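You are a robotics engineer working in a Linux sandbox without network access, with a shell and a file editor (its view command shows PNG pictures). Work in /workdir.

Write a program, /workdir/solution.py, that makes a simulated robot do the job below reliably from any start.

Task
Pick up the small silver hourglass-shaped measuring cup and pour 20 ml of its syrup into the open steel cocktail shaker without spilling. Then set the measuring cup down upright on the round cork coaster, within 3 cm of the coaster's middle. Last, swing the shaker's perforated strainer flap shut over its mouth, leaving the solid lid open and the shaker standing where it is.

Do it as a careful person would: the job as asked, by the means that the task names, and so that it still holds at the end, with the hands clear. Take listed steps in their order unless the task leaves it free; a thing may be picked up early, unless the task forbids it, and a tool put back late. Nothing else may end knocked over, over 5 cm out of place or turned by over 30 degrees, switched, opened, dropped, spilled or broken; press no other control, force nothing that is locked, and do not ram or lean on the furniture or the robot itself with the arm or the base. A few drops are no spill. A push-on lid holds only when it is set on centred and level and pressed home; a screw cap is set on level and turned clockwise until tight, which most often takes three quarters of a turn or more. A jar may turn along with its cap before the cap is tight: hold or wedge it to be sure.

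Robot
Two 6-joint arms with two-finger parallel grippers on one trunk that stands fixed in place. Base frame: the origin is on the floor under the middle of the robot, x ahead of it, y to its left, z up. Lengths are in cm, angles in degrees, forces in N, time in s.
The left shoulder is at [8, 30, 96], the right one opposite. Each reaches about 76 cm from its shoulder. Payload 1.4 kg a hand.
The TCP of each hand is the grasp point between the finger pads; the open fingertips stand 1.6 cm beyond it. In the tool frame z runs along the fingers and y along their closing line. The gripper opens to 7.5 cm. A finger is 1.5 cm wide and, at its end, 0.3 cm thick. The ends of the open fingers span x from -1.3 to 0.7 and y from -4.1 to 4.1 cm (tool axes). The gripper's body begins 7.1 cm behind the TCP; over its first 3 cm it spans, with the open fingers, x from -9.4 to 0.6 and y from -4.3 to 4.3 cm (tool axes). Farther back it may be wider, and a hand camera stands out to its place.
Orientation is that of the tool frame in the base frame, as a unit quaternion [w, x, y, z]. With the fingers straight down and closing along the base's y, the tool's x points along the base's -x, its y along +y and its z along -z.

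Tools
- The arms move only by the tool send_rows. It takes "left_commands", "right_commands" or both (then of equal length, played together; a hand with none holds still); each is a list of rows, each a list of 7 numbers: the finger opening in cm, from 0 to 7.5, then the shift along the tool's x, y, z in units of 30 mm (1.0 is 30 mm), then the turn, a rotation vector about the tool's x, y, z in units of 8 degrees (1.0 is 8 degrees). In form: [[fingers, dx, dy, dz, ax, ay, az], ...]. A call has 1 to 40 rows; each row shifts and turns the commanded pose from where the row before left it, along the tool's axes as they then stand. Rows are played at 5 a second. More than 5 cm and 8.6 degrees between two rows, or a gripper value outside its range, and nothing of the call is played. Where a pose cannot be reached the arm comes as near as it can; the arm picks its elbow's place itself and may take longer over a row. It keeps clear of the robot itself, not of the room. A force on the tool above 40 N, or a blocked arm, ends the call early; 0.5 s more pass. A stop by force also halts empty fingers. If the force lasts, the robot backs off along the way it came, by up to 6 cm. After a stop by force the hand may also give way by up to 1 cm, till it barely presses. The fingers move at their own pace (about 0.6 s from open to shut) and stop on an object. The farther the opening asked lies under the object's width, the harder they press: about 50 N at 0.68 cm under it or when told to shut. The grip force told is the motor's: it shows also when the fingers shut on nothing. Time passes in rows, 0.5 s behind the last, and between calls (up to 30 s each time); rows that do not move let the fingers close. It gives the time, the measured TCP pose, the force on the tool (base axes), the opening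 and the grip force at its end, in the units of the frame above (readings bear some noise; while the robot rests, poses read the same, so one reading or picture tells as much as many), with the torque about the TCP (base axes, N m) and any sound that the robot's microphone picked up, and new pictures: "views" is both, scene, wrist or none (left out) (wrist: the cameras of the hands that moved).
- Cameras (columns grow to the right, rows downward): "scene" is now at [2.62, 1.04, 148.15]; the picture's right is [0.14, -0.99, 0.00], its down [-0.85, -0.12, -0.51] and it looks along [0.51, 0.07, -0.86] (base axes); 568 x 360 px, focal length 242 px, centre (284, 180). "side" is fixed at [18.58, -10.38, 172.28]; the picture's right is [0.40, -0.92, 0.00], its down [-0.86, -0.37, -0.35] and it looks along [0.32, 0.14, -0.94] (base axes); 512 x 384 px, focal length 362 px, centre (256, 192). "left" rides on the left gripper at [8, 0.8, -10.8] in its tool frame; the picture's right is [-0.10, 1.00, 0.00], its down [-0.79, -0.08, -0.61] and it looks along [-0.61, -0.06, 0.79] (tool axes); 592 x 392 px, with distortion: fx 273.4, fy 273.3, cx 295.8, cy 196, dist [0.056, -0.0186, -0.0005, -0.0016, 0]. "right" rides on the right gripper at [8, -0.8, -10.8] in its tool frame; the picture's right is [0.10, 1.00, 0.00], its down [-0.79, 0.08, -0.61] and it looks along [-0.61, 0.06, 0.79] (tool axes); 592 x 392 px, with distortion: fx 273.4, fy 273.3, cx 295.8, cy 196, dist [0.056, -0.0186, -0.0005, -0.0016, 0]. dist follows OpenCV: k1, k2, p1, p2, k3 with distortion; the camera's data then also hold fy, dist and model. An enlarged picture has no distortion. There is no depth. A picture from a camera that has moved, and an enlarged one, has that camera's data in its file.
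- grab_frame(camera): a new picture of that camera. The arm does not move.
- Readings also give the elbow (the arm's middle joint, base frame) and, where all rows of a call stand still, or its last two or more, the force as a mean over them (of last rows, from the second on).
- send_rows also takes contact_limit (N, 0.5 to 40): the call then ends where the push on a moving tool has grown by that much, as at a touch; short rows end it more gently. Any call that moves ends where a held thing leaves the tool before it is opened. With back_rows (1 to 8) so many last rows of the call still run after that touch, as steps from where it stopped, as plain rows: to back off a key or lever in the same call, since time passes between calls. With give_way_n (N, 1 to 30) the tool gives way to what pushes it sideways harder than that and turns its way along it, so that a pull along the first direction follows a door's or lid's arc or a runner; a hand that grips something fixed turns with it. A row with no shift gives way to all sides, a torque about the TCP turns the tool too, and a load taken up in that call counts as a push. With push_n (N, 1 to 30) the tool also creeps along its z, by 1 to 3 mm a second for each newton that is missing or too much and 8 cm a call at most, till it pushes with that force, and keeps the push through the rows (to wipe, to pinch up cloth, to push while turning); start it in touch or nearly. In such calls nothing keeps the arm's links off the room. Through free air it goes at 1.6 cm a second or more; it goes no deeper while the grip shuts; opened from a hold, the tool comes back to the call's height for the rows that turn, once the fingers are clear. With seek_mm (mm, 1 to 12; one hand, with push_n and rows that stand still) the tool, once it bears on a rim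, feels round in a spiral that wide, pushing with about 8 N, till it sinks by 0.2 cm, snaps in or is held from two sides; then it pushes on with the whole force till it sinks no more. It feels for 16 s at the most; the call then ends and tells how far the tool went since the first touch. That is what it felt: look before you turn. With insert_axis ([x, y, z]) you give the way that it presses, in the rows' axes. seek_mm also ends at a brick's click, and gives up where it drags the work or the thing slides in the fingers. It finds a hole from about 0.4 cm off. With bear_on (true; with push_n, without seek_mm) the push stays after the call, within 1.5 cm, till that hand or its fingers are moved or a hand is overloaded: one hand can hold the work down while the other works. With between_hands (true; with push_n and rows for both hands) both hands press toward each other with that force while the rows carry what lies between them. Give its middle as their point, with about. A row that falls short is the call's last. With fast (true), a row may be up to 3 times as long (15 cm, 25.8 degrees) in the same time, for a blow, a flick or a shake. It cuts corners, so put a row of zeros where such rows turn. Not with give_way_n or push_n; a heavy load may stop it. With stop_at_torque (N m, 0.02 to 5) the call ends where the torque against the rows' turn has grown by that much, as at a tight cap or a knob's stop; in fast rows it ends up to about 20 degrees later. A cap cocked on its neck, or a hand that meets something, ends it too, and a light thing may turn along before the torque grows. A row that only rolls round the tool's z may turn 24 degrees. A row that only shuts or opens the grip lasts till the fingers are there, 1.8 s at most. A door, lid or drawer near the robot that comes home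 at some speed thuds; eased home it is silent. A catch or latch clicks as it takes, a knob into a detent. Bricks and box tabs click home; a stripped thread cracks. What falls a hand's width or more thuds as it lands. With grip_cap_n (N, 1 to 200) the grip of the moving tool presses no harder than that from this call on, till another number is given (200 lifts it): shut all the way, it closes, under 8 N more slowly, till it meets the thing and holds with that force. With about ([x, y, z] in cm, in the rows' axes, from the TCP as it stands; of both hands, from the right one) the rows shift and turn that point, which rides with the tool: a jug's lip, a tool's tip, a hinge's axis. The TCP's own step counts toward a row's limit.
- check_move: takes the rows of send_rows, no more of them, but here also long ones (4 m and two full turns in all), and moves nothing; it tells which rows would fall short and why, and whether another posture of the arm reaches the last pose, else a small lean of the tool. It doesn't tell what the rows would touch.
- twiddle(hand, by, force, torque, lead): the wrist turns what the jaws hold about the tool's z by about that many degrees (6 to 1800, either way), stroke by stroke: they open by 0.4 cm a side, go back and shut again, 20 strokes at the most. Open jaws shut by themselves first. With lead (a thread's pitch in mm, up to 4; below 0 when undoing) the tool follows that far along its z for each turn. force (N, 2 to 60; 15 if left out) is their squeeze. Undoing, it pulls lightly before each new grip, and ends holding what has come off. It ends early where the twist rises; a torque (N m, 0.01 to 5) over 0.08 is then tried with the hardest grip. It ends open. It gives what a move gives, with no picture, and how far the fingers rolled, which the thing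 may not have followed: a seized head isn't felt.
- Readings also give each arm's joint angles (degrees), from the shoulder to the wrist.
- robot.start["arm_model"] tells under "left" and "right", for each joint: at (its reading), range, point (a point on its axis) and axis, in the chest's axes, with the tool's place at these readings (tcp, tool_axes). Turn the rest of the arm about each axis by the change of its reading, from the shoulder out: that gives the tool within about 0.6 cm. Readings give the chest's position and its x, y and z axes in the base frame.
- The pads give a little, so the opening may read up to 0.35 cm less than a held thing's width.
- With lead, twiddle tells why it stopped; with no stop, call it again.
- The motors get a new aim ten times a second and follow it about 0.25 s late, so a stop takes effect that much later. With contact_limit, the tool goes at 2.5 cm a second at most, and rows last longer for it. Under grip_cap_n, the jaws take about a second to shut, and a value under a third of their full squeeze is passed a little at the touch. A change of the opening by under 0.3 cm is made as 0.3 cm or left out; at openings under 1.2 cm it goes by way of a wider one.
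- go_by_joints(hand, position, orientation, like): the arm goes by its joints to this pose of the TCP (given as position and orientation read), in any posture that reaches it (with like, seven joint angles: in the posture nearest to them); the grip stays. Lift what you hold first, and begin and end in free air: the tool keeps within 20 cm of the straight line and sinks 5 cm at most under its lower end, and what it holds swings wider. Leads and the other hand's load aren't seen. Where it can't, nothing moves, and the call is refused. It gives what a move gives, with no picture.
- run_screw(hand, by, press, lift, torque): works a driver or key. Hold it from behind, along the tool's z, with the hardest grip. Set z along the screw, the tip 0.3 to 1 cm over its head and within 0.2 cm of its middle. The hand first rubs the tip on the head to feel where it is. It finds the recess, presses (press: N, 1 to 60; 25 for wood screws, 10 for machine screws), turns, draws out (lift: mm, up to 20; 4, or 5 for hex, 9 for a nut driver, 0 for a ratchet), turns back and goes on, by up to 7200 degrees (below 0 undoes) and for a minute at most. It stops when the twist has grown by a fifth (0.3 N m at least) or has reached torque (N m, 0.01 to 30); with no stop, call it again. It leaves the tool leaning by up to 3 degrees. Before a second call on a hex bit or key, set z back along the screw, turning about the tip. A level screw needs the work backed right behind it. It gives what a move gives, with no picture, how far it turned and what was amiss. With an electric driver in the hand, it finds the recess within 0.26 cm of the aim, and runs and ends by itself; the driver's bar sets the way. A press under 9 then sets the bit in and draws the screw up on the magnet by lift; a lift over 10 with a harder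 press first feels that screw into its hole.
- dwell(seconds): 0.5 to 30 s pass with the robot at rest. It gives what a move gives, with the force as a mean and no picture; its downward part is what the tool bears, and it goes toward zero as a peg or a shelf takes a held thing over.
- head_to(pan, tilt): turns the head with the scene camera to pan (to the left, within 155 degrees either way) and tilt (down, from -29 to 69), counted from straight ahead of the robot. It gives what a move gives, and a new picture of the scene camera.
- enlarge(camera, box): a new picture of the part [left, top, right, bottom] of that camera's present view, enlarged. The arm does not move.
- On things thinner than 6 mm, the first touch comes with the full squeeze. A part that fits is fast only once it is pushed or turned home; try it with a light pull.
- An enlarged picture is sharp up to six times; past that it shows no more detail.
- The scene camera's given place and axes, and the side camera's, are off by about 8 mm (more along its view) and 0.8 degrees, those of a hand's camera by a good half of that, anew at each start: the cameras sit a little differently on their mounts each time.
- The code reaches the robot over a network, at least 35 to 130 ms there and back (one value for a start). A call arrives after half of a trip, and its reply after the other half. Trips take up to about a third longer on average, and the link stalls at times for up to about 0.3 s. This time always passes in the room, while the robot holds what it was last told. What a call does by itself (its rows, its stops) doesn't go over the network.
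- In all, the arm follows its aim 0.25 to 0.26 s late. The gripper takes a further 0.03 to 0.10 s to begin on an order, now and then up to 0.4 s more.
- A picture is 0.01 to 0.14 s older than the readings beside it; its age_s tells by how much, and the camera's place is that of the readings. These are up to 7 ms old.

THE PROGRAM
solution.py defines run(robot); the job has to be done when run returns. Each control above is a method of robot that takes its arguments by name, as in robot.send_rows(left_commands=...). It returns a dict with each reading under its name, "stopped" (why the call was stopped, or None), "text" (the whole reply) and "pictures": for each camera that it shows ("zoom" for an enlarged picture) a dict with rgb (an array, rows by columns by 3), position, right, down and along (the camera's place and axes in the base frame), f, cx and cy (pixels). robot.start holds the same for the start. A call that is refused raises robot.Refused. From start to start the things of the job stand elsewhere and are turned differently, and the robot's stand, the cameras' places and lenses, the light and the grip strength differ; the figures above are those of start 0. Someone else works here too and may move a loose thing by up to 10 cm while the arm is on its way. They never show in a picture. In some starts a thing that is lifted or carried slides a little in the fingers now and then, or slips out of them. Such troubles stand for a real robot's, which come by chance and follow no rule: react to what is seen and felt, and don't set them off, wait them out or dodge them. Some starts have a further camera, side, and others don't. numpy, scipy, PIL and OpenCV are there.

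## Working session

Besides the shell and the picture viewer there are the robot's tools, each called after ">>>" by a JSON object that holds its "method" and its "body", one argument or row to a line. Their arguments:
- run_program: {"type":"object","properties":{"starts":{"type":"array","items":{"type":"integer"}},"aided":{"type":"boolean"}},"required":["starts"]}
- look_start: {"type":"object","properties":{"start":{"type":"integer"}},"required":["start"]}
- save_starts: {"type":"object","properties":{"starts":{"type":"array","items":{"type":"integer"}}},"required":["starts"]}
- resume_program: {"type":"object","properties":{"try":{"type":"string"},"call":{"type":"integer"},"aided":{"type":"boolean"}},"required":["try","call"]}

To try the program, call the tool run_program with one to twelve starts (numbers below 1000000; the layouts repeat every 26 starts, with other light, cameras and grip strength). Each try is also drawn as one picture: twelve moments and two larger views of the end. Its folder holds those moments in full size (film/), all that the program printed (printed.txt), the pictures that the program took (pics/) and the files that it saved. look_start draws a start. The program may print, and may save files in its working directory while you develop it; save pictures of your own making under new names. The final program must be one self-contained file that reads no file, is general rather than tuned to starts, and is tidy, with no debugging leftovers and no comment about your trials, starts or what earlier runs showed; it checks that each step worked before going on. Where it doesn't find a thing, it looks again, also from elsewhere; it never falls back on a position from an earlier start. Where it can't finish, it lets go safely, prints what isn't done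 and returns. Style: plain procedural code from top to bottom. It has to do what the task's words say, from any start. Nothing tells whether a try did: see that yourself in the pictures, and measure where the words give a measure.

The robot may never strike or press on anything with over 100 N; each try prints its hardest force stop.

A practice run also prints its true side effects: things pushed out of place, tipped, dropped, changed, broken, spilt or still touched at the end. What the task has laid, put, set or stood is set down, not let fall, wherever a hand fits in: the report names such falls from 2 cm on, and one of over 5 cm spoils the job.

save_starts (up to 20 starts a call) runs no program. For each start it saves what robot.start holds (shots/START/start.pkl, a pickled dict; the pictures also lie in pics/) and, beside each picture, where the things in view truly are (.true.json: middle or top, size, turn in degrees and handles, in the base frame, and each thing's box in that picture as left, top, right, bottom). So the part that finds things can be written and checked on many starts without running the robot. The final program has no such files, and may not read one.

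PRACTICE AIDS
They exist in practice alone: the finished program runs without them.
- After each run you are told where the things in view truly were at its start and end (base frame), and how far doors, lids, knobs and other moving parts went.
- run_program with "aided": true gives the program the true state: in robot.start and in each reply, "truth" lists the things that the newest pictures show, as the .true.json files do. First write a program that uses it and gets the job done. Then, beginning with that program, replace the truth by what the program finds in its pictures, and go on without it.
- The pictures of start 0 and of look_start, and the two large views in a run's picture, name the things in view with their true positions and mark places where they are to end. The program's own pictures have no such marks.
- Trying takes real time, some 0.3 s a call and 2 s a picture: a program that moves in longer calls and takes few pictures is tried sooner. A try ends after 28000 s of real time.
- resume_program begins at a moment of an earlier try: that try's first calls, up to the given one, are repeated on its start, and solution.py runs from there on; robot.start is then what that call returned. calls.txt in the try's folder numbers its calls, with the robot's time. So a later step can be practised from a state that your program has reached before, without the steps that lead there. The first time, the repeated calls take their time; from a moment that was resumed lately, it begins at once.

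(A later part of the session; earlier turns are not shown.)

```bash
cd /workdir; cat parts/40_model.py parts/50_survey.py
```

```text
# ---------------------------------------------------------------- reach and clearance


def shoulder_of(hand):
    return np.array([6.0, 30.0 * SIDE[hand], 96.0])


def posture(hand, p, R, wrist_error=0.0):
    """For tool poses: the room left to the joints' limits (degrees) and points along the arm."""
    wrist = p - R @ WRIST_TO_TCP
    out = unit((wrist - shoulder_of(hand)) * [1, 1, 0])
    left = np.cross(UP, out)
    z = R[:, :, 2]
    link = np.arctan2((z * out).sum(1), z[:, 2]) % (2 * np.pi)
    swing = np.degrees(np.arcsin(np.clip((z * left).sum(1), -1, 1)))
    roll = np.degrees(np.arctan2((R[:, :, 0] * left).sum(1), (R[:, :, 1] * left).sum(1)))
    knuckle = wrist - LINK * (np.sin(link)[:, None] * out + np.cos(link)[:, None] * UP)
    shoulder = shoulder_of(hand) + 2 * out
    far, high = ((knuckle - shoulder) * out).sum(1), (knuckle - shoulder)[:, 2]
    length = np.hypot(far, high)
    bend = np.arccos(np.clip((length ** 2 - UPPER_ARM ** 2 - FOREARM ** 2) / (2 * UPPER_ARM * FOREARM), -1, 1))
    lean = np.arctan2(far, high) - np.arctan2(FOREARM * np.sin(bend), UPPER_ARM + FOREARM * np.cos(bend))
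    elbow = shoulder + UPPER_ARM * (np.sin(lean)[:, None] * out + np.cos(lean)[:, None] * UP)
    spare = np.min([7 * (UPPER_ARM + FOREARM - 0.3 - length), 150 - np.degrees(bend),
                    86 - np.abs(np.degrees(link - lean - bend) - wrist_error), 80 - np.abs(swing), 114 - np.abs(roll)], 0)
    joints = [wrist, knuckle] + [knuckle + (elbow - knuckle) * t for t in (0.25, 0.5, 0.75, 1.0)]
    return spare, np.stack(joints, 1)


def finger_points(width, step=1.5):
    """Points along the edges of both fingers, in the tool frame."""
    z = np.arange(1.5, -6.1, -step)
    thick = np.interp(z, [-6.0, -1.4, 1.5], [2.3, 0.62, 0.3])
    back = np.interp(z, [-6.0, -4.2, 0.2, 1.5], [-9.0, -5.2, -2.0, -1.3])
    edges = (0.8 + 0 * z, thick), ((back + 0.8) / 2, 0.8 * thick), (back, 0.2 + 0.25 * thick)
    return np.vstack([np.stack([x, s * (width / 2 + y), z], 1) for s in (-1, 1) for x, y in edges])


def body_points():
    """Points on the hull of the gripper's body and its camera, in the tool frame."""
    body = grid([-9.4, -6.1, -2.7], [-4.3, -1.5, 1.5, 4.3], [-7.1, -10.1])
    underside = grid([0.8], np.linspace(-4.3, 4.3, 6), [-6.4, -8.3, -10.1])
    motor = grid([-7.0, -1.7], [-2.3, 2.3], [-13.0])
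    stalk = [(x, 0, -12.3) for x in (1.0, 3.5, 6.0)]
    camera = grid([8.0, 10.6], [-2.0, 2.0], [-11.0, -13.8])
    return np.vstack([body, underside, motor, stalk, camera])


def cup_points(pose, heights=(0, 6.0, CUP_HEIGHT)):
    """Points on the hull of the measuring cup."""
    return placed(pose, np.vstack([ring(z * UP, np.interp(z, CUP_Z, CUP_R), 1.3)[0] for z in heights]))


def hand_points(width, cup=None):
    """The hull of a hand and of the cup that it may hold."""
    return np.vstack([finger_points(width), body_points()] + ([] if cup is None else [cup_points(cup)]))


def outside_both(a, b):
    """Distance from a solid, given the distances along two of its independent directions."""
    return np.hypot(np.maximum(a, 0), np.maximum(b, 0)) + np.minimum(np.maximum(a, b), 0)


def outside_column(P, foot, radius, height):
    x, y, z = np.moveaxis(P - foot, -1, 0)
    return outside_both(np.hypot(x, y) - radius, np.abs(z - height / 2) - height / 2)


def outside_flap(Q, azimuth, opening, radius, dome):
    hinge, up, normal, axis = flap_frame(azimuth, opening)
    u, s, w = ((Q - hinge) @ direction for direction in (up, axis, normal))
    off_centre = np.hypot(u - HINGE_RADIUS, s)
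    disc = outside_both(off_centre - radius, np.maximum(-0.3 - w, w - 0.3 - dome * np.maximum(1 - off_centre ** 2 / radius ** 2, 0)))
    tab = outside_both(outside_both(np.abs(u - 8.2) - 1.2, np.abs(s) - 1.0), np.abs(w - 0.3) - 0.2)
    return np.minimum(disc, tab)


def outside_things(P, scene, ignore):
    """Distance of points from the furniture, the wall and its switch, the robot's deck and the things.

    With the top ignored, only what reaches below it has to keep away from its edges.
    """
    u, v, z = np.moveaxis(placed(inverse(scene["top"]), P), -1, 0)
    Q, foot = placed(inverse(scene["shaker"]), P), -SHAKER_HEIGHT * UP
    off_edge = outside_both(np.abs(u) - TOP_HALF[0], np.abs(v) - TOP_HALF[1])
    gaps = [np.where(z < 0.3, off_edge, 99) if "top" in ignore else outside_both(off_edge, z), outside_both(off_edge - 4, z + 6),
            27 - u, np.maximum(v + 22.5, 19 - u), np.maximum(v + 31, np.maximum(-27 - u, z - 15.5)),
            np.maximum(P[..., 0] - 16, P[..., 2] - 89), outside_flap(Q, LID_AZIMUTH, FLAP_OPEN, 3.5, 1.2)]
    if "tin" not in ignore:
        gaps.append(outside_column(Q, foot, SHAKER_RADIUS, SHAKER_HEIGHT))
        gaps.append(outside_column(Q, foot + 5 * heading(HANDLE_AZIMUTH), 2.1, SHAKER_HEIGHT - 0.8))
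    if "strainer" not in ignore:
        gaps.append(outside_flap(Q, 0, scene["opening"], 3.2, 0))
    if "glass" in scene:
        gaps.append(outside_column(P, scene["glass"][0], 2.7, 6))
    if "cup" in scene and "cup" not in ignore:
        gaps.append(outside_column(P, scene["cup"][0], CUP_R[-1], CUP_HEIGHT))
    return np.min(gaps, 0)


def merit(hand, poses, scene, points, gaps, ignore=()):
    """For each tool pose: below 0 if it is out of reach or too close to something, up to 1 if it is comfortable.

    Gaps are the least and the wanted clearance. Poses like those at which the hand has had trouble count for less.
    """
    p, R = (np.array(x) for x in zip(*poses))
    spare, joints = posture(hand, p, R, scene.get(hand + " wrist error", 0.0))
    rating = np.minimum(spare / 15, 1)
    near = np.flatnonzero(rating > -0.3)
    for part in np.array_split(near, len(near) // 500 + 1):
        P = p[part, None] + points @ R[part].transpose(0, 2, 1)
        other_hand = outside_column(P, parked(OTHER[hand])[0] - 2 * UP, 10, 32)
        gap = np.minimum(np.minimum(outside_things(P, scene, ignore), other_hand).min(1),
                         outside_things(joints[part], scene, ignore).min(1) - ARM_RADIUS)
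        rating[part] = np.minimum(rating[part], (gap - gaps[0]) / (gaps[1] - gaps[0]))
    for where, (place, axes) in scene["mishaps"]:
        rating[(where == hand) & (rating > 0) & (np.linalg.norm(p - place, axis=1) < 8) & (R[:, :, 2] @ axes[:, 2] > 0.96)] /= 2
    return np.where(spare / 15 > -0.3, rating, rating - 5)


def cost_of(rating):
    return np.exp(-5 * np.maximum(rating, -3))


def parked(hand):
    """Out of the head's view, with the hand's camera toward the worktop."""
    return np.array([30.0, 35.0 * SIDE[hand], 96.0]), tool_axes(-40 * SIDE[hand], 55)


# ---------------------------------------------------------------- looking


def standing(scene):
    return [name for name in THINGS if name in scene]


def ball(centre, radius):
    return centre + radius * unit(grid([-1.0, 0, 1], [-1.0, 0, 1], [-1.0, 1]))


def round_about(name, place, more=0.0):
    middle, radius = THINGS[name][1:3]
    return ball(place + middle * UP, radius + more)


def enlarged(robot, camera, view, points):
    """An enlarged picture of the part of a camera's view that holds the points."""
    size, u = size_of(view), project(view, points)
    low, high = np.clip(u.min(0), 0, size), np.clip(u.max(0), 0, size)
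    half = size / 2 * np.clip(((high - low) / size).max(), 1 / 6, 1)
    middle = np.clip((low + high) / 2, half, size - half)
    box = [int(round(v)) for v in (*(middle - half), *(middle + half))]
    return dict(robot.enlarge(camera=camera, box=box)["pictures"]["zoom"])


def turn_head(robot, direction):
    tilt = np.clip(angle_between(direction, UP) - 90, -25, 68)
    return dict(robot.head_to(pan=float(azimuth_of(direction)), tilt=float(tilt))["pictures"]["scene"])


def head_picture(robot, scene, points):
    """An enlarged picture of the head's camera, with its offset from the hands' readings allowed for."""
    pic = enlarged(robot, "scene", scene["view"], points - scene["offset"])
    return moved_camera(pic, (scene["offset"], np.eye(3)))


def hand_picture(robot, arm, points):
    """An enlarged picture of a hand's camera, with its seat allowed for."""
    seated = compose(arm["pose"], arm["seat"])
    pic = enlarged(robot, arm["hand"], moved_camera(arm["view"], seated), points)
    return moved_camera(pic, compose(seated, inverse(arm["read"])))


def masked(pic, pose, parts):
    """A picture with the pixels marked that these parts of a hand and its load cover."""
    mask = np.zeros(pic["rgb"].shape[:2], np.uint8)
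    for points in parts:
        pixels = np.clip(project(pic, placed(pose, points)), -9e3, 9e3)
        cv2.fillConvexPoly(mask, cv2.convexHull(np.int32(pixels)), 1)
    return dict(pic, mask=cv2.dilate(mask, np.ones((7, 7), np.uint8)))


def in_the_way(arm):
    """The parts of a hand and its load that show in its camera; the gripper's body comes first."""
    load = [] if arm["cup"] is None else [cup_points(arm["cup"], heights) for heights in (CUP_Z[:2], CUP_Z[2:])]
    return [body_points()[:42], *np.split(finger_points(arm["width"]), 2), *load]


def cork_patches(pic):
    """Where a coaster would lie, for each patch of cork colour; the largest first."""
    rgb = cv2.GaussianBlur(pic["rgb"].astype(np.float32), (0, 0), 1.2) + 20
    yellow = (np.minimum(rgb[..., 0], rgb[..., 1]) - rgb[..., 2]) / rgb.sum(2)
    _, _, stats, middles = cv2.connectedComponentsWithStats(np.uint8(yellow - np.median(yellow) > 0.052))
    rays = [ray_of(pic, middles[k]) for k in np.argsort(-stats[1:, 4])[:3] + 1 if stats[k, 4] > 60]
    return [pic["position"] + ray * (TOP_HEIGHT + COASTER_HEIGHT - pic["position"][2]) / ray[2] for ray in rays if ray[2] < -0.3]


def fit_top(pic, coaster):
    """The pose of the worktop on which the coaster lies, and the quality of the fit."""
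    level, guesses = coaster - COASTER_HEIGHT * UP, []
    places = grid(span(TOP_HALF[0] - 2, 1.5), span(TOP_HALF[1] - 2, 1.5), [0.0])
    for yaw in azimuth_of(coaster) + span(100, 4):
        R = turn(yaw * UP)
        P, T = outline_at(pic, top_outline, (level, R))
        scores = edge_scores(pic, P[::2], T[::2], places @ R.T, 3.5)
        guesses.append((scores.max(), (level + R @ places[scores.argmax()], R)))
    guesses.sort(key=lambda guess: -guess[0])
    return best_fit(locate(pic, top_outline, pose, 3, 2, [0.01, 0.01, 3]) for _, pose in guesses[:4])


def find_top(robot):
    """Look round for the coaster and the worktop under it, and begin the scene with that."""
    pan, tilt = robot.start["head pan, tilt"]
    for by_pan, by_tilt in (0, 0), (30, 0), (-30, 0), (0, -20), (60, -10), (-60, -10):
        view = turn_head(robot, tool_axes(pan + by_pan, tilt + by_tilt)[:, 2])
        for place in cork_patches(view):
            top, quality = fit_top(view, place)
            if quality > 0.5:
                view = turn_head(robot, top[0] * [0.8, 0.8, 1] - view["position"])
                top, _ = locate(enlarged(robot, "scene", view, over_top(top)), top_outline, top, 2, 3, [0.01, 0.01, 3])
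                offset = (TOP_HEIGHT - top[0][2]) * UP
                return {"view": view, "offset": offset, "top": shifted(top, offset), "opening": FLAP_OPEN, "mishaps": []}
    raise Trouble("the worktop with the coaster is nowhere to be seen")


def over_top(top):
    return placed(top, grid([-TOP_HALF[0], TOP_HALF[0]], [-TOP_HALF[1], TOP_HALF[1]], [0, 24]))


def likely_places(pic, scene, name):
    """Where on the worktop a thing may stand, the likeliest first. A known one has not gone far."""
    outline, top = tin_outline if name == "shaker" else outline_of(scene, name), scene["top"]
    shifts = grid(span(4.6, 0.45), span(4.6, 0.45), [0.0]) @ top[1].T
    tiles = placed(top, grid(np.arange(-22.5, 23, 9), np.arange(-18, 19, 9), [THINGS[name][0]]))
    scores = np.hstack([edge_scores(pic, *outline_at(pic, outline, (tile, np.eye(3))), shifts, 1.5) for tile in tiles])
    places = (tiles[:, None] + shifts).reshape(-1, 3)
    if name in scene:
        scores[np.linalg.norm(places - scene[name][0], axis=1) > 15] = -np.inf
    return places[best_few(scores, places, 3, 2 if name in scene else 4)]


def fit_thing(pic, scene, name, place):
    """The pose of an upright thing near a place on the worktop, and the quality of the fit."""
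    outline = outline_of(scene, name)
    if name == "shaker":
        shifts, guesses = grid(span(1.8, 0.2), span(1.8, 0.2), [0.0]), []
        for R in (turn(azimuth * UP) for azimuth in range(0, 360, 12)):
            scores = edge_scores(pic, *outline_at(pic, outline, (place, R)), shifts, 2.0)
            guesses.append((scores.max(), (place + shifts[scores.argmax()], R)))
        guesses.sort(key=lambda guess: -guess[0])
        pose, quality = best_fit(refine(pic, outline, pose, [0.01, 0.01, 8]) for _, pose in guesses[:3])
    else:
        pose, quality = locate(pic, outline, (place, np.eye(3)), 1.5, 2.5, [0.01] * 3)
    height = place[2]
    if name == "cup" and "coaster" in scene and np.linalg.norm(place - scene["coaster"][0]) < COASTER_RADIUS:
        height += COASTER_HEIGHT
    ray = outline_at(pic, outline, pose)[0].mean(0) - pic["position"]
    return shifted(pose, ray * (height - pose[0][2]) / ray[2]), quality


def survey(take, scene, names):
    """Search the worktop for things, in pictures got by take(points). Those that don't show keep their last place.

    Gives for each thing that shows how far it is from there. A new place takes a clearer fit than the old one.
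    """
    def moved(name, pose):
        return np.linalg.norm(pose[0] - scene[name][0]) if name in scene else 0.0

    wide, found = take(over_top(scene["top"])), {}
    for name in names:
        best = None, THINGS[name][3]
        for place in likely_places(wide, scene, name):
            pose, quality = fit_thing(take(round_about(name, place)), scene, name, place)
            LOG("survey", name, pose[0], quality)
            if LOOK_ALIKE.get(name) not in scene or np.linalg.norm(pose[0] - scene[LOOK_ALIKE[name]][0]) > 4:
                best = best_fit([best, (pose, quality - 0.07 * (moved(name, pose) > MOVED))])
            if best[1] > THINGS[name][3] + 0.08:
                break
        if best[0] is not None:
            found[name], scene[name] = moved(name, best[0]), best[0]
    return found


def look_over(robot, scene, names, arm=None):
    """Survey the worktop with the head's camera, blind to the edges of a hand that is over it."""
    def take(points):
        pic = head_picture(robot, scene, points)
        return pic if arm is None else dict(pic, gradient=gradient(masked(pic, arm["pose"], in_the_way(arm))))

    return survey(take, scene, names)


def calibrate(robot, arm, scene):
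    """Find the errors of a parked arm's joint readings, from how the scene lies in its camera."""
    hand, tool = arm["hand"], arm["pose"]
    pic = masked(hand_picture(robot, arm, over_top(scene["top"])), tool, in_the_way(arm))
    P, T = joined([outline_at(pic, outline_of(scene, name), scene[name]) for name in ("top", *standing(scene))])
    picks = np.unique(project(pic, P) // 6 @ [1, 1e5], return_index=True)[1]
    picks = picks[(P[picks] - pic["position"]) @ pic["along"] > 5]
    P, T = P[picks], T[picks]
    twists = grid(*[span(13, 1.5)] * 3)
    R = Rotation.from_rotvec(twists, degrees=True).as_matrix()
    p = tool[0] - R @ tool[0]
    scores = agreement(pic, P, T, p[:, None] + P @ R.transpose(0, 2, 1), 3.5)
    pose, quality = best_fit(refine(pic, lambda eye: (P, T), (p[k], R[k]), [3] * 3, (12, 9, 6, 4, 3, 2, 2))
                             for k in best_few(scores, twists, 3.5, 8))
    LOG("calibrate2", hand, turn_between(pose[1], np.eye(3)), placed(inverse(pose), tool[0]) - tool[0], quality, pic, lambda eye: (P, T), pose)
    if quality > 0.3:
        aim, side = reading_for(arm, arm["aim"]), SIDE[hand]
        twist = turn_between(pose[1], np.eye(3)) * [side, 1, side]
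        arm["joint_errors"] += twist @ ERROR_PATTERN * [side, 1, 1, 1, side, side]
        arm["aim"], arm["pose"] = true_pose(arm, aim), true_pose(arm, arm["read"])
    scene[hand + " wrist error"] = arm["joint_errors"][3]


def shift_scene(scene, by):
    scene.update({key: shifted(scene[key], by) for key in ("top", *standing(scene))}, offset=scene["offset"] + by)


def sight(robot, arm, scene, name, reach):
    """Fit a thing in the hand's camera and bring the scene into line with it. False if it doesn't show there.

    The cup's sides count for little in the search: from close by, the reflections along them look like more sides.
    """
    last, outline, fits = scene[name], outline_of(scene, name), []
    pic = masked(hand_picture(robot, arm, round_about(name, last[0], reach - 1.5)), arm["pose"], in_the_way(arm))
    LOG("prior", last, reach, scene["opening"], arm["pose"], arm["read"])
    sought = partial(cup_outline, side_step=0.7) if name == "cup" else outline
    slack = [4, 4, 3 if name == "shaker" else 0.01]
    for within in (1.5, reach) if reach > 2 else (reach,):
        leans = grid(*[span(within, 4)] * 2) @ [pic["right"], pic["along"]]
        pose, quality = locate(pic, sought, last, within, within, slack, leans, 6 + len(leans))
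        quality = (quality + refine(pic, outline, pose, [0.01] * 3, (2,))[1]) / 2
        fits.append((pose, quality - 0.1 * np.linalg.norm(pose[0] - last[0]) / reach))
    pose, quality = best_fit(fits)
    by = pose[0] - last[0]
    LOG("sight", name, by, quality, pic, outline, pose)
    if quality < THINGS[name][4] or np.linalg.norm(by) > 1.3 * reach:
        return False
    shift_scene(scene, by)
    scene[name] = pose
    return True


def should_show(arm, scene, name):
    view = masked(moved_camera(arm["view"], compose(arm["pose"], arm["seat"])), arm["pose"], in_the_way(arm))
    return in_view(view, outline_at(view, outline_of(scene, name), scene[name])[0]).mean() > 0.3


def fit_held_cup(pic, tool, way, last):
    """The cup's pose in the fingers, and the quality of the fit. It lies midway between them, but may have slid and swung."""
    def outline(eye):
        P, T = cup_outline(eye)
        free = (np.abs(P[:, 1]) < way[2] / 2) | (P[:, 2] < CUP_Z[1])
        return P[free], T[free]

    def rating(fit):
        pose, quality = fit
        moved = np.linalg.norm(placed(pose, pivot) - placed(last, pivot)) + angle_between(pose[1][:, 2], last[1][:, 2]) / 10
        return quality * len(outline_at(pic, outline, pose)[0]) ** 0.5 * (1 - 0.15 * np.tanh(moved))

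    wanted, last = compose(tool, inverse(wanted_grip(way))), compose(tool, last)
    pivot, across = 2 * UP, tool[1][:, 1]
    upward = unit(np.cross(placed(wanted, CUP_Z[1] * UP) - pic["position"], across))
    shifts = grid(np.arange(-1.1, 0.45, 0.06), np.arange(-0.4, 0.7, 0.2), span(0.15, 0.075)) @ [upward, np.cross(across, upward), across]
    guesses = [last]
    for swing in np.arange(-6, 27, 1.5):
        R = turn(swing * across) @ wanted[1]
        pose = placed(wanted, pivot) - R @ pivot, R
        guesses.append(shifted(pose, shifts[edge_scores(pic, *outline_at(pic, outline, pose), shifts, 1.5).argmax()]))
    fit = max((refine(pic, outline, pose, [1.5] * 3, (3, 2, 2, 2)) for pose in guesses), key=rating)
    if fit[1] < (0.58 if way == RIM else 0.42):
        fit = best_fit([fit, locate(pic, outline, last, 3.0, 2.0, [5] * 3, span(18, 6)[:, None] * across)])
    return fit


def check_grip(robot, arm):
    """Make sure that the cup is between the fingers, and find how it sits there."""
    if arm["width"] < LOST_WIDTH:
        raise Trouble("the cup has slipped out")
    middle = placed(arm["pose"], placed(arm["cup"], 4.4 * UP))
    pic = masked(hand_picture(robot, arm, ball(middle, 6.0)), arm["pose"], in_the_way(arm)[:1])
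    LOG("prior", compose(arm["pose"], arm["cup"]), arm["pose"], arm["width"])
    fit, quality = fit_held_cup(pic, arm["pose"], arm["way"], arm["cup"])
    LOG("grip", compose(inverse(arm["pose"]), fit), quality, pic, cup_outline, fit)
    stirred, arm["held_width"] = abs(arm["width"] - arm["held_width"]) > 0.08, arm["width"]
    if quality > 0.42:
        arm["cup"] = compose(inverse(arm["pose"]), fit)
    elif stirred:
        raise Trouble("the cup has shifted in the fingers and doesn't show")
```

```bash
cd /workdir; cat x8.py; for s in 4454 268; do echo == $s; tail -5 runs/036_start$s/printed.txt; grep -v " rows \|true cup\| survey \|prior" runs/036_start$s/log.txt | cut -c1-200 | tail -12; done; cat dbg.py log.py | head -120
```

```text
VARIANTS=[(0.5,2.2,20,0),(0.9,2.3,20,0),(1.3,2.3,20,0),(0.9,2.3,20,10),(0.9,2.3,13,0)]
def run(robot):
    arms = {hand: new_arm(robot, hand) for hand in SIDE}
    scene = get_bearings(robot, arms); find_things(robot, arms, scene)
    arm=arms['left']; seed=int(robot.start['pictures']['scene']['rgb'].sum())
    rating,yaw=plan_stand('left',scene,scene['cup'][0],wanted_grip(WAIST)); LOG('rating',rating,yaw)
    home=scene['cup'][0]-scene['offset']+[-.5,.5,0]
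    travel(robot,arm,scene,beside(scene['cup'],wanted_grip(WAIST),yaw,*STAND_OFF[-1])); confirm(robot,arm,scene,'cup')
    def true():
        j=truth(robot.enlarge(camera='scene',box=[0,0,568,360]),'jigger') or _LOG['truth']['jigger']
        return (np.array(j['centre'])-arm['read'][0])@np.array([heading(yaw),heading(yaw+90),UP]).T,j['tilt']
    try:
      for n in range(30):
        if _LOG['t']>520: break
        d,h,p,back=VARIANTS[(seed+n)%len(VARIANTS)]; way=((d,0.0,h),float(p),3.2)
        at=lambda *o: beside(scene['cup'],wanted_grip(way),yaw,*o)
        for k in ((1,0) if n==0 else (0,)):
            go_to(robot,arm,at(*STAND_OFF[k]),within=.35,angle=1.5)
            if not sight(robot,arm,scene,'cup',2.0): raise Trouble('gone')
        go_to(robot,arm,at(),.8,within=.2,angle=1.2)
        set_fingers(robot,arm,0.0,4,grip_cap_n=25); play(robot,arm,[arm['aim']]*2,grip_cap_n=200)
        lifted,cup=at(0,LIFTS[0]),scene.pop('cup')
        arm.update(cup=compose(inverse(arm['pose']),cup),way=way,held_width=arm['width'],lean=cup[1][:,2]@turn(yaw*UP),most_lean=15,way_back=[])
        R=turn(-back*heading(yaw+90))@lifted[1]
        up=lifted[0]+[0,0,9],R; far=lifted[0]+[3,12,14],R
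        w0=arm['width']; stop=''
        try: move(robot,arm,[shifted(lifted,[0,0,3]),up],1.5)
        except Trouble as t: stop='stop'
        p0,t0=true(); p1,t1=p0,t0; c=0; w1=arm['width']
        while c<8 and abs(arm['width']-w1)<.1 and w0-w1<.1 and not stop:
            c+=1; w1=arm['width']
            try: move(robot,arm,[far,up,far,up],2.0)
            except Trouble as t:
                stop='stop'
                if arm['width']>1.5: move(robot,arm,[up],2.0)
            p1,t1=true()
            if np.linalg.norm(p1-p0)>.6 or abs(t1-t0)>5: break
        LOG('EVENT',d,h,p,back,'cycles',c,'w',w0,w1,arm['width'],'p',p0,p1-p0,'tilt',t0,t1,stop)
        if arm['width']<1.5: break
        arm['held_width']=arm['width']; check_grip(robot,arm)
        place=np.r_[(home+scene['offset'])[:2],cup[0][2]]
        go_to(robot,arm,holding_over(arm,place,yaw,1.5),within=.4)
        try: press_down(robot,arm,holding_over(arm,place,yaw,0)[0][2])
        except Trouble as t: LOG('note',t)
        scene['cup']=upright(arm,compose(arm['pose'],arm['cup'])[0],yaw); arm.update(cup=None)
        set_fingers(robot,arm,7.5)
    except Trouble as t:
        LOG('TROUBLE',t); print(n,t)
== 4454
2 gone
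real 396 s
17 sight cup [-1.31  0.01  0.04] 0.68 lean [ 0.32 -1.26] #3
23 sight cup [-0.01 -0.37 -0.08] 0.67 lean [-0.86  2.08] #4
26 sight cup [-0.14  0.08 -0.1 ] 0.73 lean [-0.22  1.03] #5
41 EVENT 0.50 2.20 20 0 cycles 1 w 2.77 2.77 2.59 p [-0.36  0.64  1.45] [ 0.15 -0.05 -0.19] tilt 1 5 
41 grip [ 2.65 -0.06  0.09] z[-0.97 -0.   -0.25] 0.63 lean [ 1.17 -4.71] #6
54 pressed [ 1.51  1.24  0.87  0.63  0.29  0.04 -0.06 -0.1  -0.12]
58 sight cup [-0.01 -0.1   0.15] 0.66 lean [ 0.18 -0.37] #7
69 EVENT 0.90 2.30 20 0 cycles 0 w 3.08 2.22 2.22 p [ 1.27  0.62 -0.92] [0. 0. 0.] tilt 36 36 
69 grip [ 2.23 -0.15  2.01] z[-0.99  0.01 -0.17] 0.33 lean [  4.03 -11.03] #8
83 pressed [2.02 1.96 1.93 1.85]
90 sight cup [ 2.8  -0.86 -0.13] 0.16 lean [-4.66 -4.45] #9
90 TROUBLE gone
== 268
1 gone
real 247 s
7 calibrate2 left [ 0.21  0.86 -1.51] [ 0.99  0.32 -0.14] 0.61 lean [-0.87  0.2 ] #1
7 calibrate2 right [4.94 7.89 2.81] [ 1.78  1.21 -1.  ] 0.63 lean [-7.73  5.11] #2
7 rating 0.37 -80
7 route 0.96 3 [35.   13.31 79.45] z[ 0.16 -0.93 -0.34]
19 sight cup [-1.67  0.02  0.11] 0.63 lean [ 1.33 -0.15] #3
25 sight cup [-0.66  0.9  -0.6 ] 0.48 lean [ 4.1 -2.3] #4
28 sight cup [ 0.36 -0.57  0.27] 0.61 lean [ 1.73 -1.49] #5
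91 EVENT 0.90 2.30 13 0 cycles 8 w 2.75 2.68 2.68 p [-0.54  0.7   1.62] [-0.03  0.07 -0.12] tilt 1 2 
91 grip [ 2.37 -0.01 -0.1 ] z[-0.96 -0.01 -0.27] 0.58 lean [1.78 0.5 ] #6
102 pressed [1.15 1.15 0.68 0.47 0.2  0.13 0.11 0.08]
107 sight cup [-0.41  0.63 -0.2 ] 0.40 lean [ 2.59 -1.34] #7
107 TROUBLE gone
def truth(r,name):
    for t in r.get('truth',[]):
        if t['name']==name: return t
def true_shaker(r):
    t=truth(r,'left cocktail shaker'); return np.array(t['centre'])*[1,1,0]-1.55*heading(t['yaw']+90)+87.8*UP,t['yaw']+40
def draw(pic,sets,scale=1,gamma=.7):
    im=cv2.resize((255*(pic['rgb'][:,:,::-1]/255.)**gamma).astype(np.uint8),None,fx=scale,fy=scale,interpolation=cv2.INTER_CUBIC)
    for P,c in sets:
        for u in (project(pic,P)+.5)*scale-.5:
            if abs(u).max()<1e4: cv2.circle(im,(int(u[0]*16),int(u[1]*16)),12,c,-1,cv2.LINE_AA,4)
    return im
def load(f):
    import json
    d={k:(np.array(v) if isinstance(v,list) else v) for k,v in json.load(open(f[:-4]+'.json')).items()}
    d['rgb']=cv2.imread(f)[:,:,::-1].copy(); return d
def show(pic,outline,pose,name,n=[0]):
    n[0]+=1; cv2.imwrite(f'fit{n[0]:02d}_{name}.png',draw(pic,[(outline_at(pic,outline,pose)[0],(0,255,0))]))

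import time as _time
_LOG={'n':0,'t':0,'truth':{},'f':None}
def LOG(kind,*a):
    if _LOG['f'] is None: _LOG['f']=open('log.txt','w'); np.set_printoptions(precision=2,suppress=True,linewidth=200)
    a=list(a)
    if kind=='prior': _LOG['prior']=a; return
    if kind=='rows':
        hand,n,r,arm=a; _LOG['t']=r['time']; _LOG['reply']=r
        extra=[l for l in r['text'].split('\n') if 'reach' in l or 'heard' in l]
        a=[hand[0],n,arm['pose'][0].round(1),'lag',(arm['pose'][0]-arm['aim'][0]).round(1),'lead',arm['lead'][0].round(1),'F',np.array(r[hand+'_contact_force']),'w',r[hand+'_gripper_width'],'ff',r[hand+'_finger_force'],'q',np.array(r[hand+'_joint angles']).round(),r['stopped'] or '',*extra]
    elif len(a)>=3 and isinstance(a[-3],dict) and 'rgb' in a[-3]:
        pic,outline,pose=a[-3:]; _LOG['n']+=1; a=a[:-3]+['lean',np.degrees(pose[1][:2,2]),'#%d'%_LOG['n']]
        im=draw(pic,[(outline_at(pic,outline,pose)[0],(0,255,0))])
        if 'mask' in pic: im[pic['mask']>0,2]=np.minimum(im[pic['mask']>0,2].astype(int)+50,255)
        cv2.imwrite(f"fit{_LOG['n']:02d}_{kind}.jpg",im)
        import pickle,gzip; pickle.dump(({k:v for k,v in pic.items() if isinstance(k,str) and k!='gradient'},pose,_LOG.get('prior'),dict(_LOG['truth']),_LOG.get('reply',{}).get('time')),gzip.open(f"{kind}{_LOG['n']:02d}.pkl.gz",'wb',1))
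    f=lambda x: f'{x:.2f}' if isinstance(x,(float,np.floating)) else (f'{x[0]} z{x[1][:,2]}' if isinstance(x,tuple) and len(x)==2 and np.shape(x[1])==(3,3) else str(x))
    print(f"{_LOG['t']:.0f}",kind,*map(f,a),file=_LOG['f'],flush=True)
_run=run
def run(robot):
    enlarge=robot.enlarge
    def spy(**k):
        r=enlarge(**k)
        for t in r.get('truth',[]): _LOG['truth'][t['name']]=t
        j=truth(r,'jigger')
        if j and k['camera']!='scene': LOG('   true cup',j['centre'],j['tilt'])
        return r
    try: robot.enlarge=spy
    except Exception as e: print('no spy',e)
    t=_time.time(); _run(robot); print('real',round(_time.time()-t),'s')
```

```bash
cd /workdir; cat runs/033_start4454/printed.txt; grep -v "true cup\| survey " runs/033_start4454/log.txt | awk '$1>=135 && $1<=230' | cut -c1-260
```

```text
Trouble: the right arm didn't get through: stopped in row 3 (right hand): the arm was blocked; the commanded pose is now the measured one
Trouble: the right arm didn't get through: stopped in row 2 (right hand): the arm was blocked; the commanded pose is now the measured one
Done.
real 1193 s
138 rows r 7 [43.5 15.2 82. ] lag [-0.1  0.3  0.5] lead [0. 0. 0.] F [-2.7 -5.3  2.8] w 7.50 q [ 60.  43.   0.  98. -23. 124.  25.] 
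139 rows r 2 [43.6 14.9 81.7] lag [-0.1  0.2  0.5] lead [ 0.1 -0.2 -0.4] F [-2.7 -3.5  2.1] w 7.50 q [ 60.  43.   0.  97. -22. 124.  25.] 
139 sight cup [ 0.28 -0.48 -0.32] 0.53 lean [-0.76  2.14] #27
141 rows r 7 [47.8 15.7 81. ] lag [-0.1  0.1  0.8] lead [ 0.1 -0.2 -0.4] F [-1.8 -1.5  1. ] w 7.50 q [ 57.  50.   0.  88. -23. 122.  22.] 
142 rows r 2 [47.8 15.7 80.6] lag [-0.1  0.1  0.7] lead [ 0.1 -0.2 -0.7] F [-3.6 -3.9  2.4] w 7.50 q [ 57.  50.   0.  88. -23. 122.  22.] 
142 sight cup [ 0.07 -0.16 -0.24] 0.59 lean [-0.2   2.16] #28
144 rows r 7 [48.  15.3 77.9] lag [-0.1 -0.1  0.7] lead [ 0.1 -0.2 -0.7] F [-2.7 -4.1  2.5] w 7.50 q [ 56.  54.   0.  88. -25. 122.  22.] 
145 rows r 2 [48.  15.4 77.5] lag [-0.1 -0.1  0.3] lead [ 0.1  0.  -0.7] F [-3.3 -4.1  1.5] w 7.50 q [ 56.  54.   0.  88. -26. 122.  22.] 
146 rows r 2 [48.2 15.7 77.7] lag [0.  0.  0.3] lead [ 0.1  0.1 -0.4] F [-0.1  1.2  0.7] w 7.50 q [ 56.  54.   0.  88. -27. 121.  22.] 
147 rows r 2 [48.1 15.6 77.6] lag [0.1 0.1 0.1] lead [-0.  -0.  -0.3] F [ 0.5  1.9 -0.4] w 7.50 q [ 56.  54.   0.  88. -26. 121.  22.] 
148 rows r 2 [48.  15.5 77.6] lag [ 0.1  0.1 -0.1] lead [-0.1 -0.  -0.1] F [ 1.8  3.4 -0.8] w 7.50 q [ 56.  54.   0.  88. -26. 122.  22.] 
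152 rows r 8 [47.9 15.4 77.3] lag [-0.1 -0.1 -0.4] lead [-0.1 -0.  -0.1] F [0.3 0.7 0.2] w 4.02 q [ 56.  54.   0.  88. -26. 122.  22.] 
154 rows r 6 [47.7 15.2 78.6] lag [-0.2 -0.4 -1.3] lead [-0.1 -0.  -0.1] F [ 0.8  1.1 -2.9] w 4.02 q [ 56.  52.   0.  88. -23. 122.  22.] 
155 rows r 3 [47.7 15.2 79.1] lag [-0.4 -0.8 -2. ] lead [0.2 0.3 1. ] F [-0.9  0.8 -1.1] w 4.02 q [ 56.  52.   0.  88. -22. 121.  22.] stopped in row 3 (right hand): the arm was blocked; the commanded pose is now the measured one
155 TROUBLE the right arm didn't get through: stopped in row 3 (right hand): the arm was blocked; the commanded pose is now the measured one
155 nearby [47.41 14.87 71.96] [47.41 14.87 71.96] 0.25
158 rows r 3 [47.7 15.2 79.1] lag [ 0.  0. -0.] lead [0. 0. 0.] F [1.4 3.1 0.2] w 4.02 q [ 57.  52.   0.  88. -22. 122.  23.] 
159 rows r 2 [47.7 15.2 79.1] lag [0.1 0.  0.3] lead [0. 0. 0.] F [ 1.6  2.  -0.1] w 4.02 q [ 57.  52.   0.  88. -23. 122.  23.] 
160 rows r 2 [47.9 15.1 79.2] lag [ 0.2 -0.   0.6] lead [0. 0. 0.] F [ 1.1  3.1 -0.6] w 4.02 q [ 57.  52.   0.  88. -23. 123.  23.] 
161 rows r 2 [47.8 15.2 78.9] lag [0.2 0.1 0.7] lead [0. 0. 0.] F [-0.8  0.   0.8] w 4.02 q [ 57.  52.   0.  88. -24. 123.  23.] 
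162 rows r 2 [47.8 15.2 78.5] lag [0.1 0.  0.5] lead [0. 0. 0.] F [-0.6 -1.5  0.9] w 4.02 q [ 57.  53.   0.  88. -24. 123.  23.] 
163 rows r 2 [47.8 15.2 78.3] lag [0.1 0.1 0.7] lead [0. 0. 0.] F [-1.1 -0.8  0.8] w 4.02 q [ 57.  53.   0.  88. -24. 123.  23.] 
164 rows r 2 [47.8 15.2 77.9] lag [0.1 0.1 0.6] lead [0. 0. 0.] F [-0.6 -1.   0. ] w 4.02 q [ 57.  53.   0.  88. -25. 123.  23.] 
165 rows r 2 [47.8 15.2 77.7] lag [0.1 0.1 0.7] lead [0. 0. 0.] F [-0.3 -0.6  2.6] w 4.02 q [ 57.  54.   0.  88. -25. 123.  23.] 
166 rows r 2 [47.7 15.2 77.3] lag [0.1 0.1 0.6] lead [0. 0. 0.] F [-0.4 -1.6  3.4] w 4.02 q [ 57.  54.   0.  88. -25. 123.  23.] 
167 rows r 2 [47.8 15.2 77.2] lag [0.1 0.1 0.8] lead [0. 0. 0.] F [-2.  -2.9  2.6] w 4.02 q [ 57.  54.   0.  88. -26. 123.  23.] 
168 rows r 2 [47.9 15.3 77.2] lag [0.2 0.2 1.1] lead [0. 0. 0.] F [-1.2 -3.5  2.9] w 4.02 q [ 57.  55.   0.  88. -27. 123.  23.] 
168 rows r 2 [48.  15.4 77.2] lag [0.3 0.3 1.4] lead [0. 0. 0.] F [-2.7 -4.   2.8] w 4.02 q [ 57.  55.   0.  88. -27. 123.  23.] 
168 pressed [ 1.8   1.79  1.84  1.57  1.15  0.97  0.6   0.39  0.02 -0.12 -0.13 -0.14]
170 rows r 2 [47.9 15.4 77.3] lag [0.3 0.3 0.5] lead [0. 0. 0.] F [-0.7 -0.6 -0.5] w 4.02 q [ 57.  55.   0.  88. -27. 123.  23.] 
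171 rows r 4 [47.9 15.3 77.2] lag [0.3 0.2 0.4] lead [0. 0. 0.] F [-1.  -1.1  0.1] w 7.50 q [ 57.  55.   0.  88. -27. 123.  23.] 
174 rows r 14 [39.6 12.8 81.8] lag [ 0.2 -0.1 -0.5] lead [0. 0. 0.] F [ 2.9  3.3 -1.6] w 7.50 q [ 63.  37.   0. 109. -26. 128.  28.] 
174 route 1.00 4 [ 30. -35.  96.] z[ 0.44  0.37 -0.82]
180 rows r 24 [ 30.3 -35.   96.2] lag [ 0.3 -0.   0.2] lead [0. 0. 0.] F [-1.9 -0.4  2.3] w 7.50 q [-22. -24.   0. 134.  41.  60. -56.] 
181 rows r 1 [ 30.2 -35.   96.1] lag [ 0.2 -0.   0.1] lead [0. 0. 0.] F [0.  0.2 0.6] w 7.50 q [-22. -24.   0. 134.  42.  60. -56.] 
181 carry right 1.54 9 2.20 60 60
181 route 1.00 1 [44.98  7.17 82.9 ] z[ 0.43  0.75 -0.5 ]
188 rows r 19 [44.8  7.  83.1] lag [-0.2 -0.2  0.2] lead [0. 0. 0.] F [-1.6 -3.   2.5] w 7.50 q [ 41.  31.   0. 121. -41.  73.  -7.] 
188 sight cup [-0.34  0.49  0.06] 0.72 lean [-0.4   4.63] #29
194 rows r 8 [46.8 12.2 81.7] lag [ 0.  -0.1  0.5] lead [0. 0. 0.] F [-3.4 -3.9  1.3] w 7.50 q [ 46.  40.   0. 104. -31.  79.  -7.] 
195 rows r 2 [46.8 12.3 81.2] lag [ 0.  -0.1  0.4] lead [-0.   0.1 -0.4] F [-3.3 -4.3  1.2] w 7.50 q [ 46.  41.   0. 104. -31.  79.  -7.] 
195 sight cup [-0.37  0.22 -0.17] 0.61 lean [-1.55  2.19] #30
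197 rows r 7 [48.7 15.9 80.5] lag [ 0.2 -0.2  0.6] lead [-0.   0.1 -0.4] F [-3.7 -4.3  0.9] w 7.50 q [ 47.  49.   0.  92. -30.  80.  -6.] 
197 sight cup [-0.16 -0.   -0.11] 0.69 lean [-1.8   2.17] #31
199 rows r 7 [48.7 15.9 78.2] lag [ 0.2 -0.1  0.9] lead [-0.   0.1 -0.4] F [-1.  -1.6  0.8] w 7.50 q [ 47.  52.   0.  92. -33.  80.  -6.] 
200 rows r 2 [48.6 16.1 77.8] lag [0.3 0.1 0.9] lead [-0.2  0.1 -0.8] F [0.3 0.4 1.4] w 7.50 q [ 48.  52.   0.  93. -35.  81.  -6.] 
201 rows r 2 [48.4 15.9 77.6] lag [0.3 0.1 0.8] lead [-0.3 -0.  -0.9] F [0.5 0.6 1.6] w 7.50 q [ 48.  52.   0.  94. -35.  81.  -6.] 
205 rows r 8 [48.4 16.  77.6] lag [0.2 0.2 0.8] lead [-0.3 -0.  -0.9] F [ 0.  -0.5  1.4] w 4.05 q [ 48.  52.   0.  94. -35.  80.  -5.] 
207 rows r 6 [48.1 15.8 77.9] lag [ 0.  -0.2 -1.1] lead [-0.3 -0.  -0.9] F [ 2.5  3.6 -3.1] w 4.05 q [ 48.  51.   0.  94. -33.  80.  -5.] 
208 rows r 4 [48.2 15.8 79.5] lag [-0.1 -0.3 -1.1] lead [-0.1  0.1  0.7] F [ 3.7  3.6 -1.8] w 4.05 q [ 48.  49.   0.  94. -31.  80.  -5.] 
210 rows r 2 [48.  15.6 79.2] lag [-0.4 -0.6 -1.7] lead [0.1 0.3 1. ] F [ 0.2 -0.9  0.1] w 4.05 q [ 48.  49.   0.  94. -31.  80.  -5.] stopped in row 2 (right hand): the arm was blocked; the commanded pose is now the measured one
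210 TROUBLE the right arm didn't get through: stopped in row 2 (right hand): the arm was blocked; the commanded pose is now the measured one
210 nearby [47.97 14.79 71.78] [ 56.52 -13.    72.38] 7.52
213 rows r 6 [47.9 15.4 80.2] lag [ 0.  -0.2 -1.1] lead [0. 0. 0.] F [ 3.8  2.6 -2. ] w 4.05 q [ 48.  47.   0.  96. -32.  81.  -5.] 
214 rows r 3 [47.9 15.5 81. ] lag [ 0.1 -0.3 -1.1] lead [-0.   0.2  0.8] F [ 2.7  2.9 -3. ] w 4.05 q [ 48.  46.   0.  96. -32.  82.  -4.] 
221 rows r 33 [ 56.2 -11.7  82.5] lag [-0.2  0.2 -0.3] lead [-0.   0.2  0.8] F [-3.1  0.8 -0.6] w 4.00 q [ 13.  34.   0. 114. -30.  54. -25.] 
223 rows r 5 [ 56.2 -11.8  80.9] lag [-0.2  0.2  0.1] lead [-0.   0.2  0.8] F [-3.8 -0.1  1.1] w 4.00 q [ 13.  37.   0. 114. -32.  54. -25.] 
224 rows r 3 [ 56.7 -11.9  80.8] lag [0.1 0.4 0.7] lead [ 0.2 -0.1  0.1] F [-4.2 -0.7  2.8] w 4.00 q [ 13.  38.   0. 113. -33.  52. -26.] 
225 rows r 3 [ 56.7 -11.9  80.7] lag [0.4 0.6 1.3] lead [-0.1 -0.4 -0.5] F [-2.4 -0.4  3.9] w 4.00 q [ 13.  38.   0. 113. -32.  52. -27.] 
226 rows r 3 [ 56.8 -12.   80.7] lag [0.6 0.8 1.8] lead [-0.3 -0.6 -1.1] F [-3.3 -0.5  4.2] w 4.00 q [ 13.  38.   0. 112. -32.  52. -27.] 
228 rows r 3 [ 56.8 -12.   80.6] lag [0.9 1.  2.3] lead [-0.6 -0.8 -1.7] F [-4.2 -0.4  4.7] w 4.00 q [ 13.  38.   0. 112. -32.  52. -27.] 
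228 rows r 2 [ 56.8 -11.9  80.6] lag [1.  1.1 2.6] lead [-0.6 -0.8 -1.7] F [-4.3 -0.2  1.7] w 4.00 q [ 13.  38.   0. 112. -32.  52. -27.] 
230 rows r 2 [ 56.9 -11.9  80.5] lag [1.  1.1 2.8] lead [-0.6 -0.8 -1.7] F [-5.5 -0.2  4.7] w 4.00 q [ 13.  39.   0. 112. -32.  52. -27.] 
230 rows r 2 [ 57.  -11.8  80.4] lag [1.1 1.2 3. ] lead [-0.6 -0.8 -1.7] F [-4.1 -1.3  6.3] w 4.00 q [ 13.  39.   0. 112. -32.  52. -27.] 
230 pressed [2.41 2.41 2.32 2.21]
```

```bash
cd /workdir; cat dev.py; cat plan_test.py | head -40; cat t75.py; cat final.sh
```

```text
import glob,json,time,pickle,sys
exec(''.join(open(f).read() for f in sorted(glob.glob('parts/*.py'))))
exec(open('dbg.py').read())
def LOG(*a): pass
from layouts import lay
from mont import mont
def truth_scene(i):
    L=lay(i); d=L['T']['glasswasher program dial']; yaw=azimuth_of(d['axis'])
    F=turn(yaw*UP); c=np.array(d['centre'])*[1,1,0]+F@(turn(-45*UP)@np.array([54.6-28.3,5.6+8.4,0]))+72*UP
    sc=dict(top=(c+F@[0,-.4,0],F),shaker=(L['S'],turn(L['sig']*UP)),cup=(L['J'],np.eye(3)),coaster=(L['C'],np.eye(3)),opening=102.,offset=np.zeros(3),mishaps=[],view=dict(position=np.array([2.6,1,148.])))
    if L['G'] is not None: sc['glass']=(L['G'],np.eye(3))
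    return sc
np.set_printoptions(precision=2,suppress=True,linewidth=170)
import time
exec(''.join(open(f'parts/{f}.py').read() for f in('00_head','10_geometry','40_model')))
from vis import ring
from layouts import lay
def truth_scene(i):
    L=lay(i); d=L['T']['glasswasher program dial']; yaw=azimuth_of(d['axis'])
    F=turn(yaw*UP); c=np.array(d['centre'])*[1,1,0]+F@(turn(-45*UP)@np.array([54.6-28.3,5.6+8.4,0]))+72*UP
    return dict(top=(c,F),shaker=(L['S'],L['sig']),cup=(L['J'],np.eye(3)),coaster=L['C'],glasses=[] if L['G'] is None else [L['G']])
def grip(th,h,b): return np.array([-b,0,h]),tool_axes(0,th)
def pour_pose(lip,tilt,psi,beta):
    F=turn(tilt*heading(psi+90))@turn((psi-beta)*UP)
    return lip-F@(CUP_R[-1]*heading(beta)+CUP_HEIGHT*UP),F
def stand(hand,sc,foot,G,ign):
    best=(-99,)
    for yaw in range(-130,131,5):
        g=compose((foot,turn(yaw*UP)),G)
        ps=[shifted(g,-k*heading(yaw)+u*UP) for k,u in((0,0),(3.5,0),(7,1),(7,6),(0,6))]
        s,gap=assess(hand,ps,sc,hand_points(7.5),ign)
        m=merit(s,gap).min()
        if m>best[0]: best=(round(m,2),yaw,round(s.min()),round(gap.min(),1))
    return best
def pour(hand,sc,G,betas):
    pts=np.vstack([hand_points(4.2),(cup_points()-G[0])@G[1]]); best=(-99,)
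    S=sc['shaker'][0]
    for beta in betas:
      for yaw in range(-100,101,10):
        psi=yaw+beta
        Hs=np.arange(5,17,1.5); tilts=(0,20,35,50,68)
        ps=[compose(pour_pose(S-.8*heading(psi)+H*UP,t,psi,beta),G) for t in tilts for H in Hs]
        s,gap=assess(hand,ps,sc,pts,('cup',))
        m=merit(s,gap,2.5).reshape(len(tilts),-1)
        mm=m[1:].min(0); k=(mm-.02*Hs).argmax()
        if mm[k]-.02*Hs[k]>best[0]: best=(round(mm[k]-.02*Hs[k],2),yaw,beta,Hs[k],round(s.reshape(5,-1)[1:,k].min()),round(gap.reshape(5,-1)[1:,k].min(),1))
    return best
if __name__=='__main__':
    import sys
    th,h,b,be=map(float,sys.argv[1:5]); G=grip(th,h,b)
    for i in range(26):
        sc=truth_scene(i); t=time.time()
        print(i,*[' '.join([hand[0].upper(),*(str(tuple(map(float,x))).replace('.0,',',').replace(' ','') for x in(stand(hand,sc,sc['cup'][0],G,('cup','top')),pour(hand,sc,G,(-be,be)),stand(hand,sc,sc['coaster'],G,('cup','top'))))]) for hand in SIDE],sep=' | ')
import glob,re,sys,numpy as np,collections
for d in sorted(glob.glob('runs/%s*'%sys.argv[1])):
    C=[l.split() for l in open(d+'/calls.txt') if l[0].isdigit()]
    dur=[float(c[1])-float(p[1]) for p,c in zip([[0,0]]+C,C) if c[3]=='send_rows']
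    rows=[l for l in open(d+'/log.txt') if l.split()[1] in('rows','waist')]
    k=0; out=[]
    for l in rows:
        s=l.split()
        if s[1]=='waist': out.append([' '.join(s[3:])+' @'+s[0]]); continue
        w=float(re.search(r' w ([\d.]+)',l).group(1)); ex=dur[k]-.2*int(s[3])-.5; k+=1
        if w<7 and out and len(out[-1])<9: out[-1].append('%s:%.1f(%.2f)'%(s[3],ex,w))
    if d.endswith(tuple(sys.argv[2:])):
        for o in out: print(d[14:],*o)
#!/bin/bash
# clean build: parts without logging
cd /workdir; cat parts/*.py | grep -v '^ *LOG(' | grep -v '^ *global DBG' > solution.py; python3 -m py_compile solution.py; grep -n "LOG\|DBG" solution.py; wc -l solution.py
```

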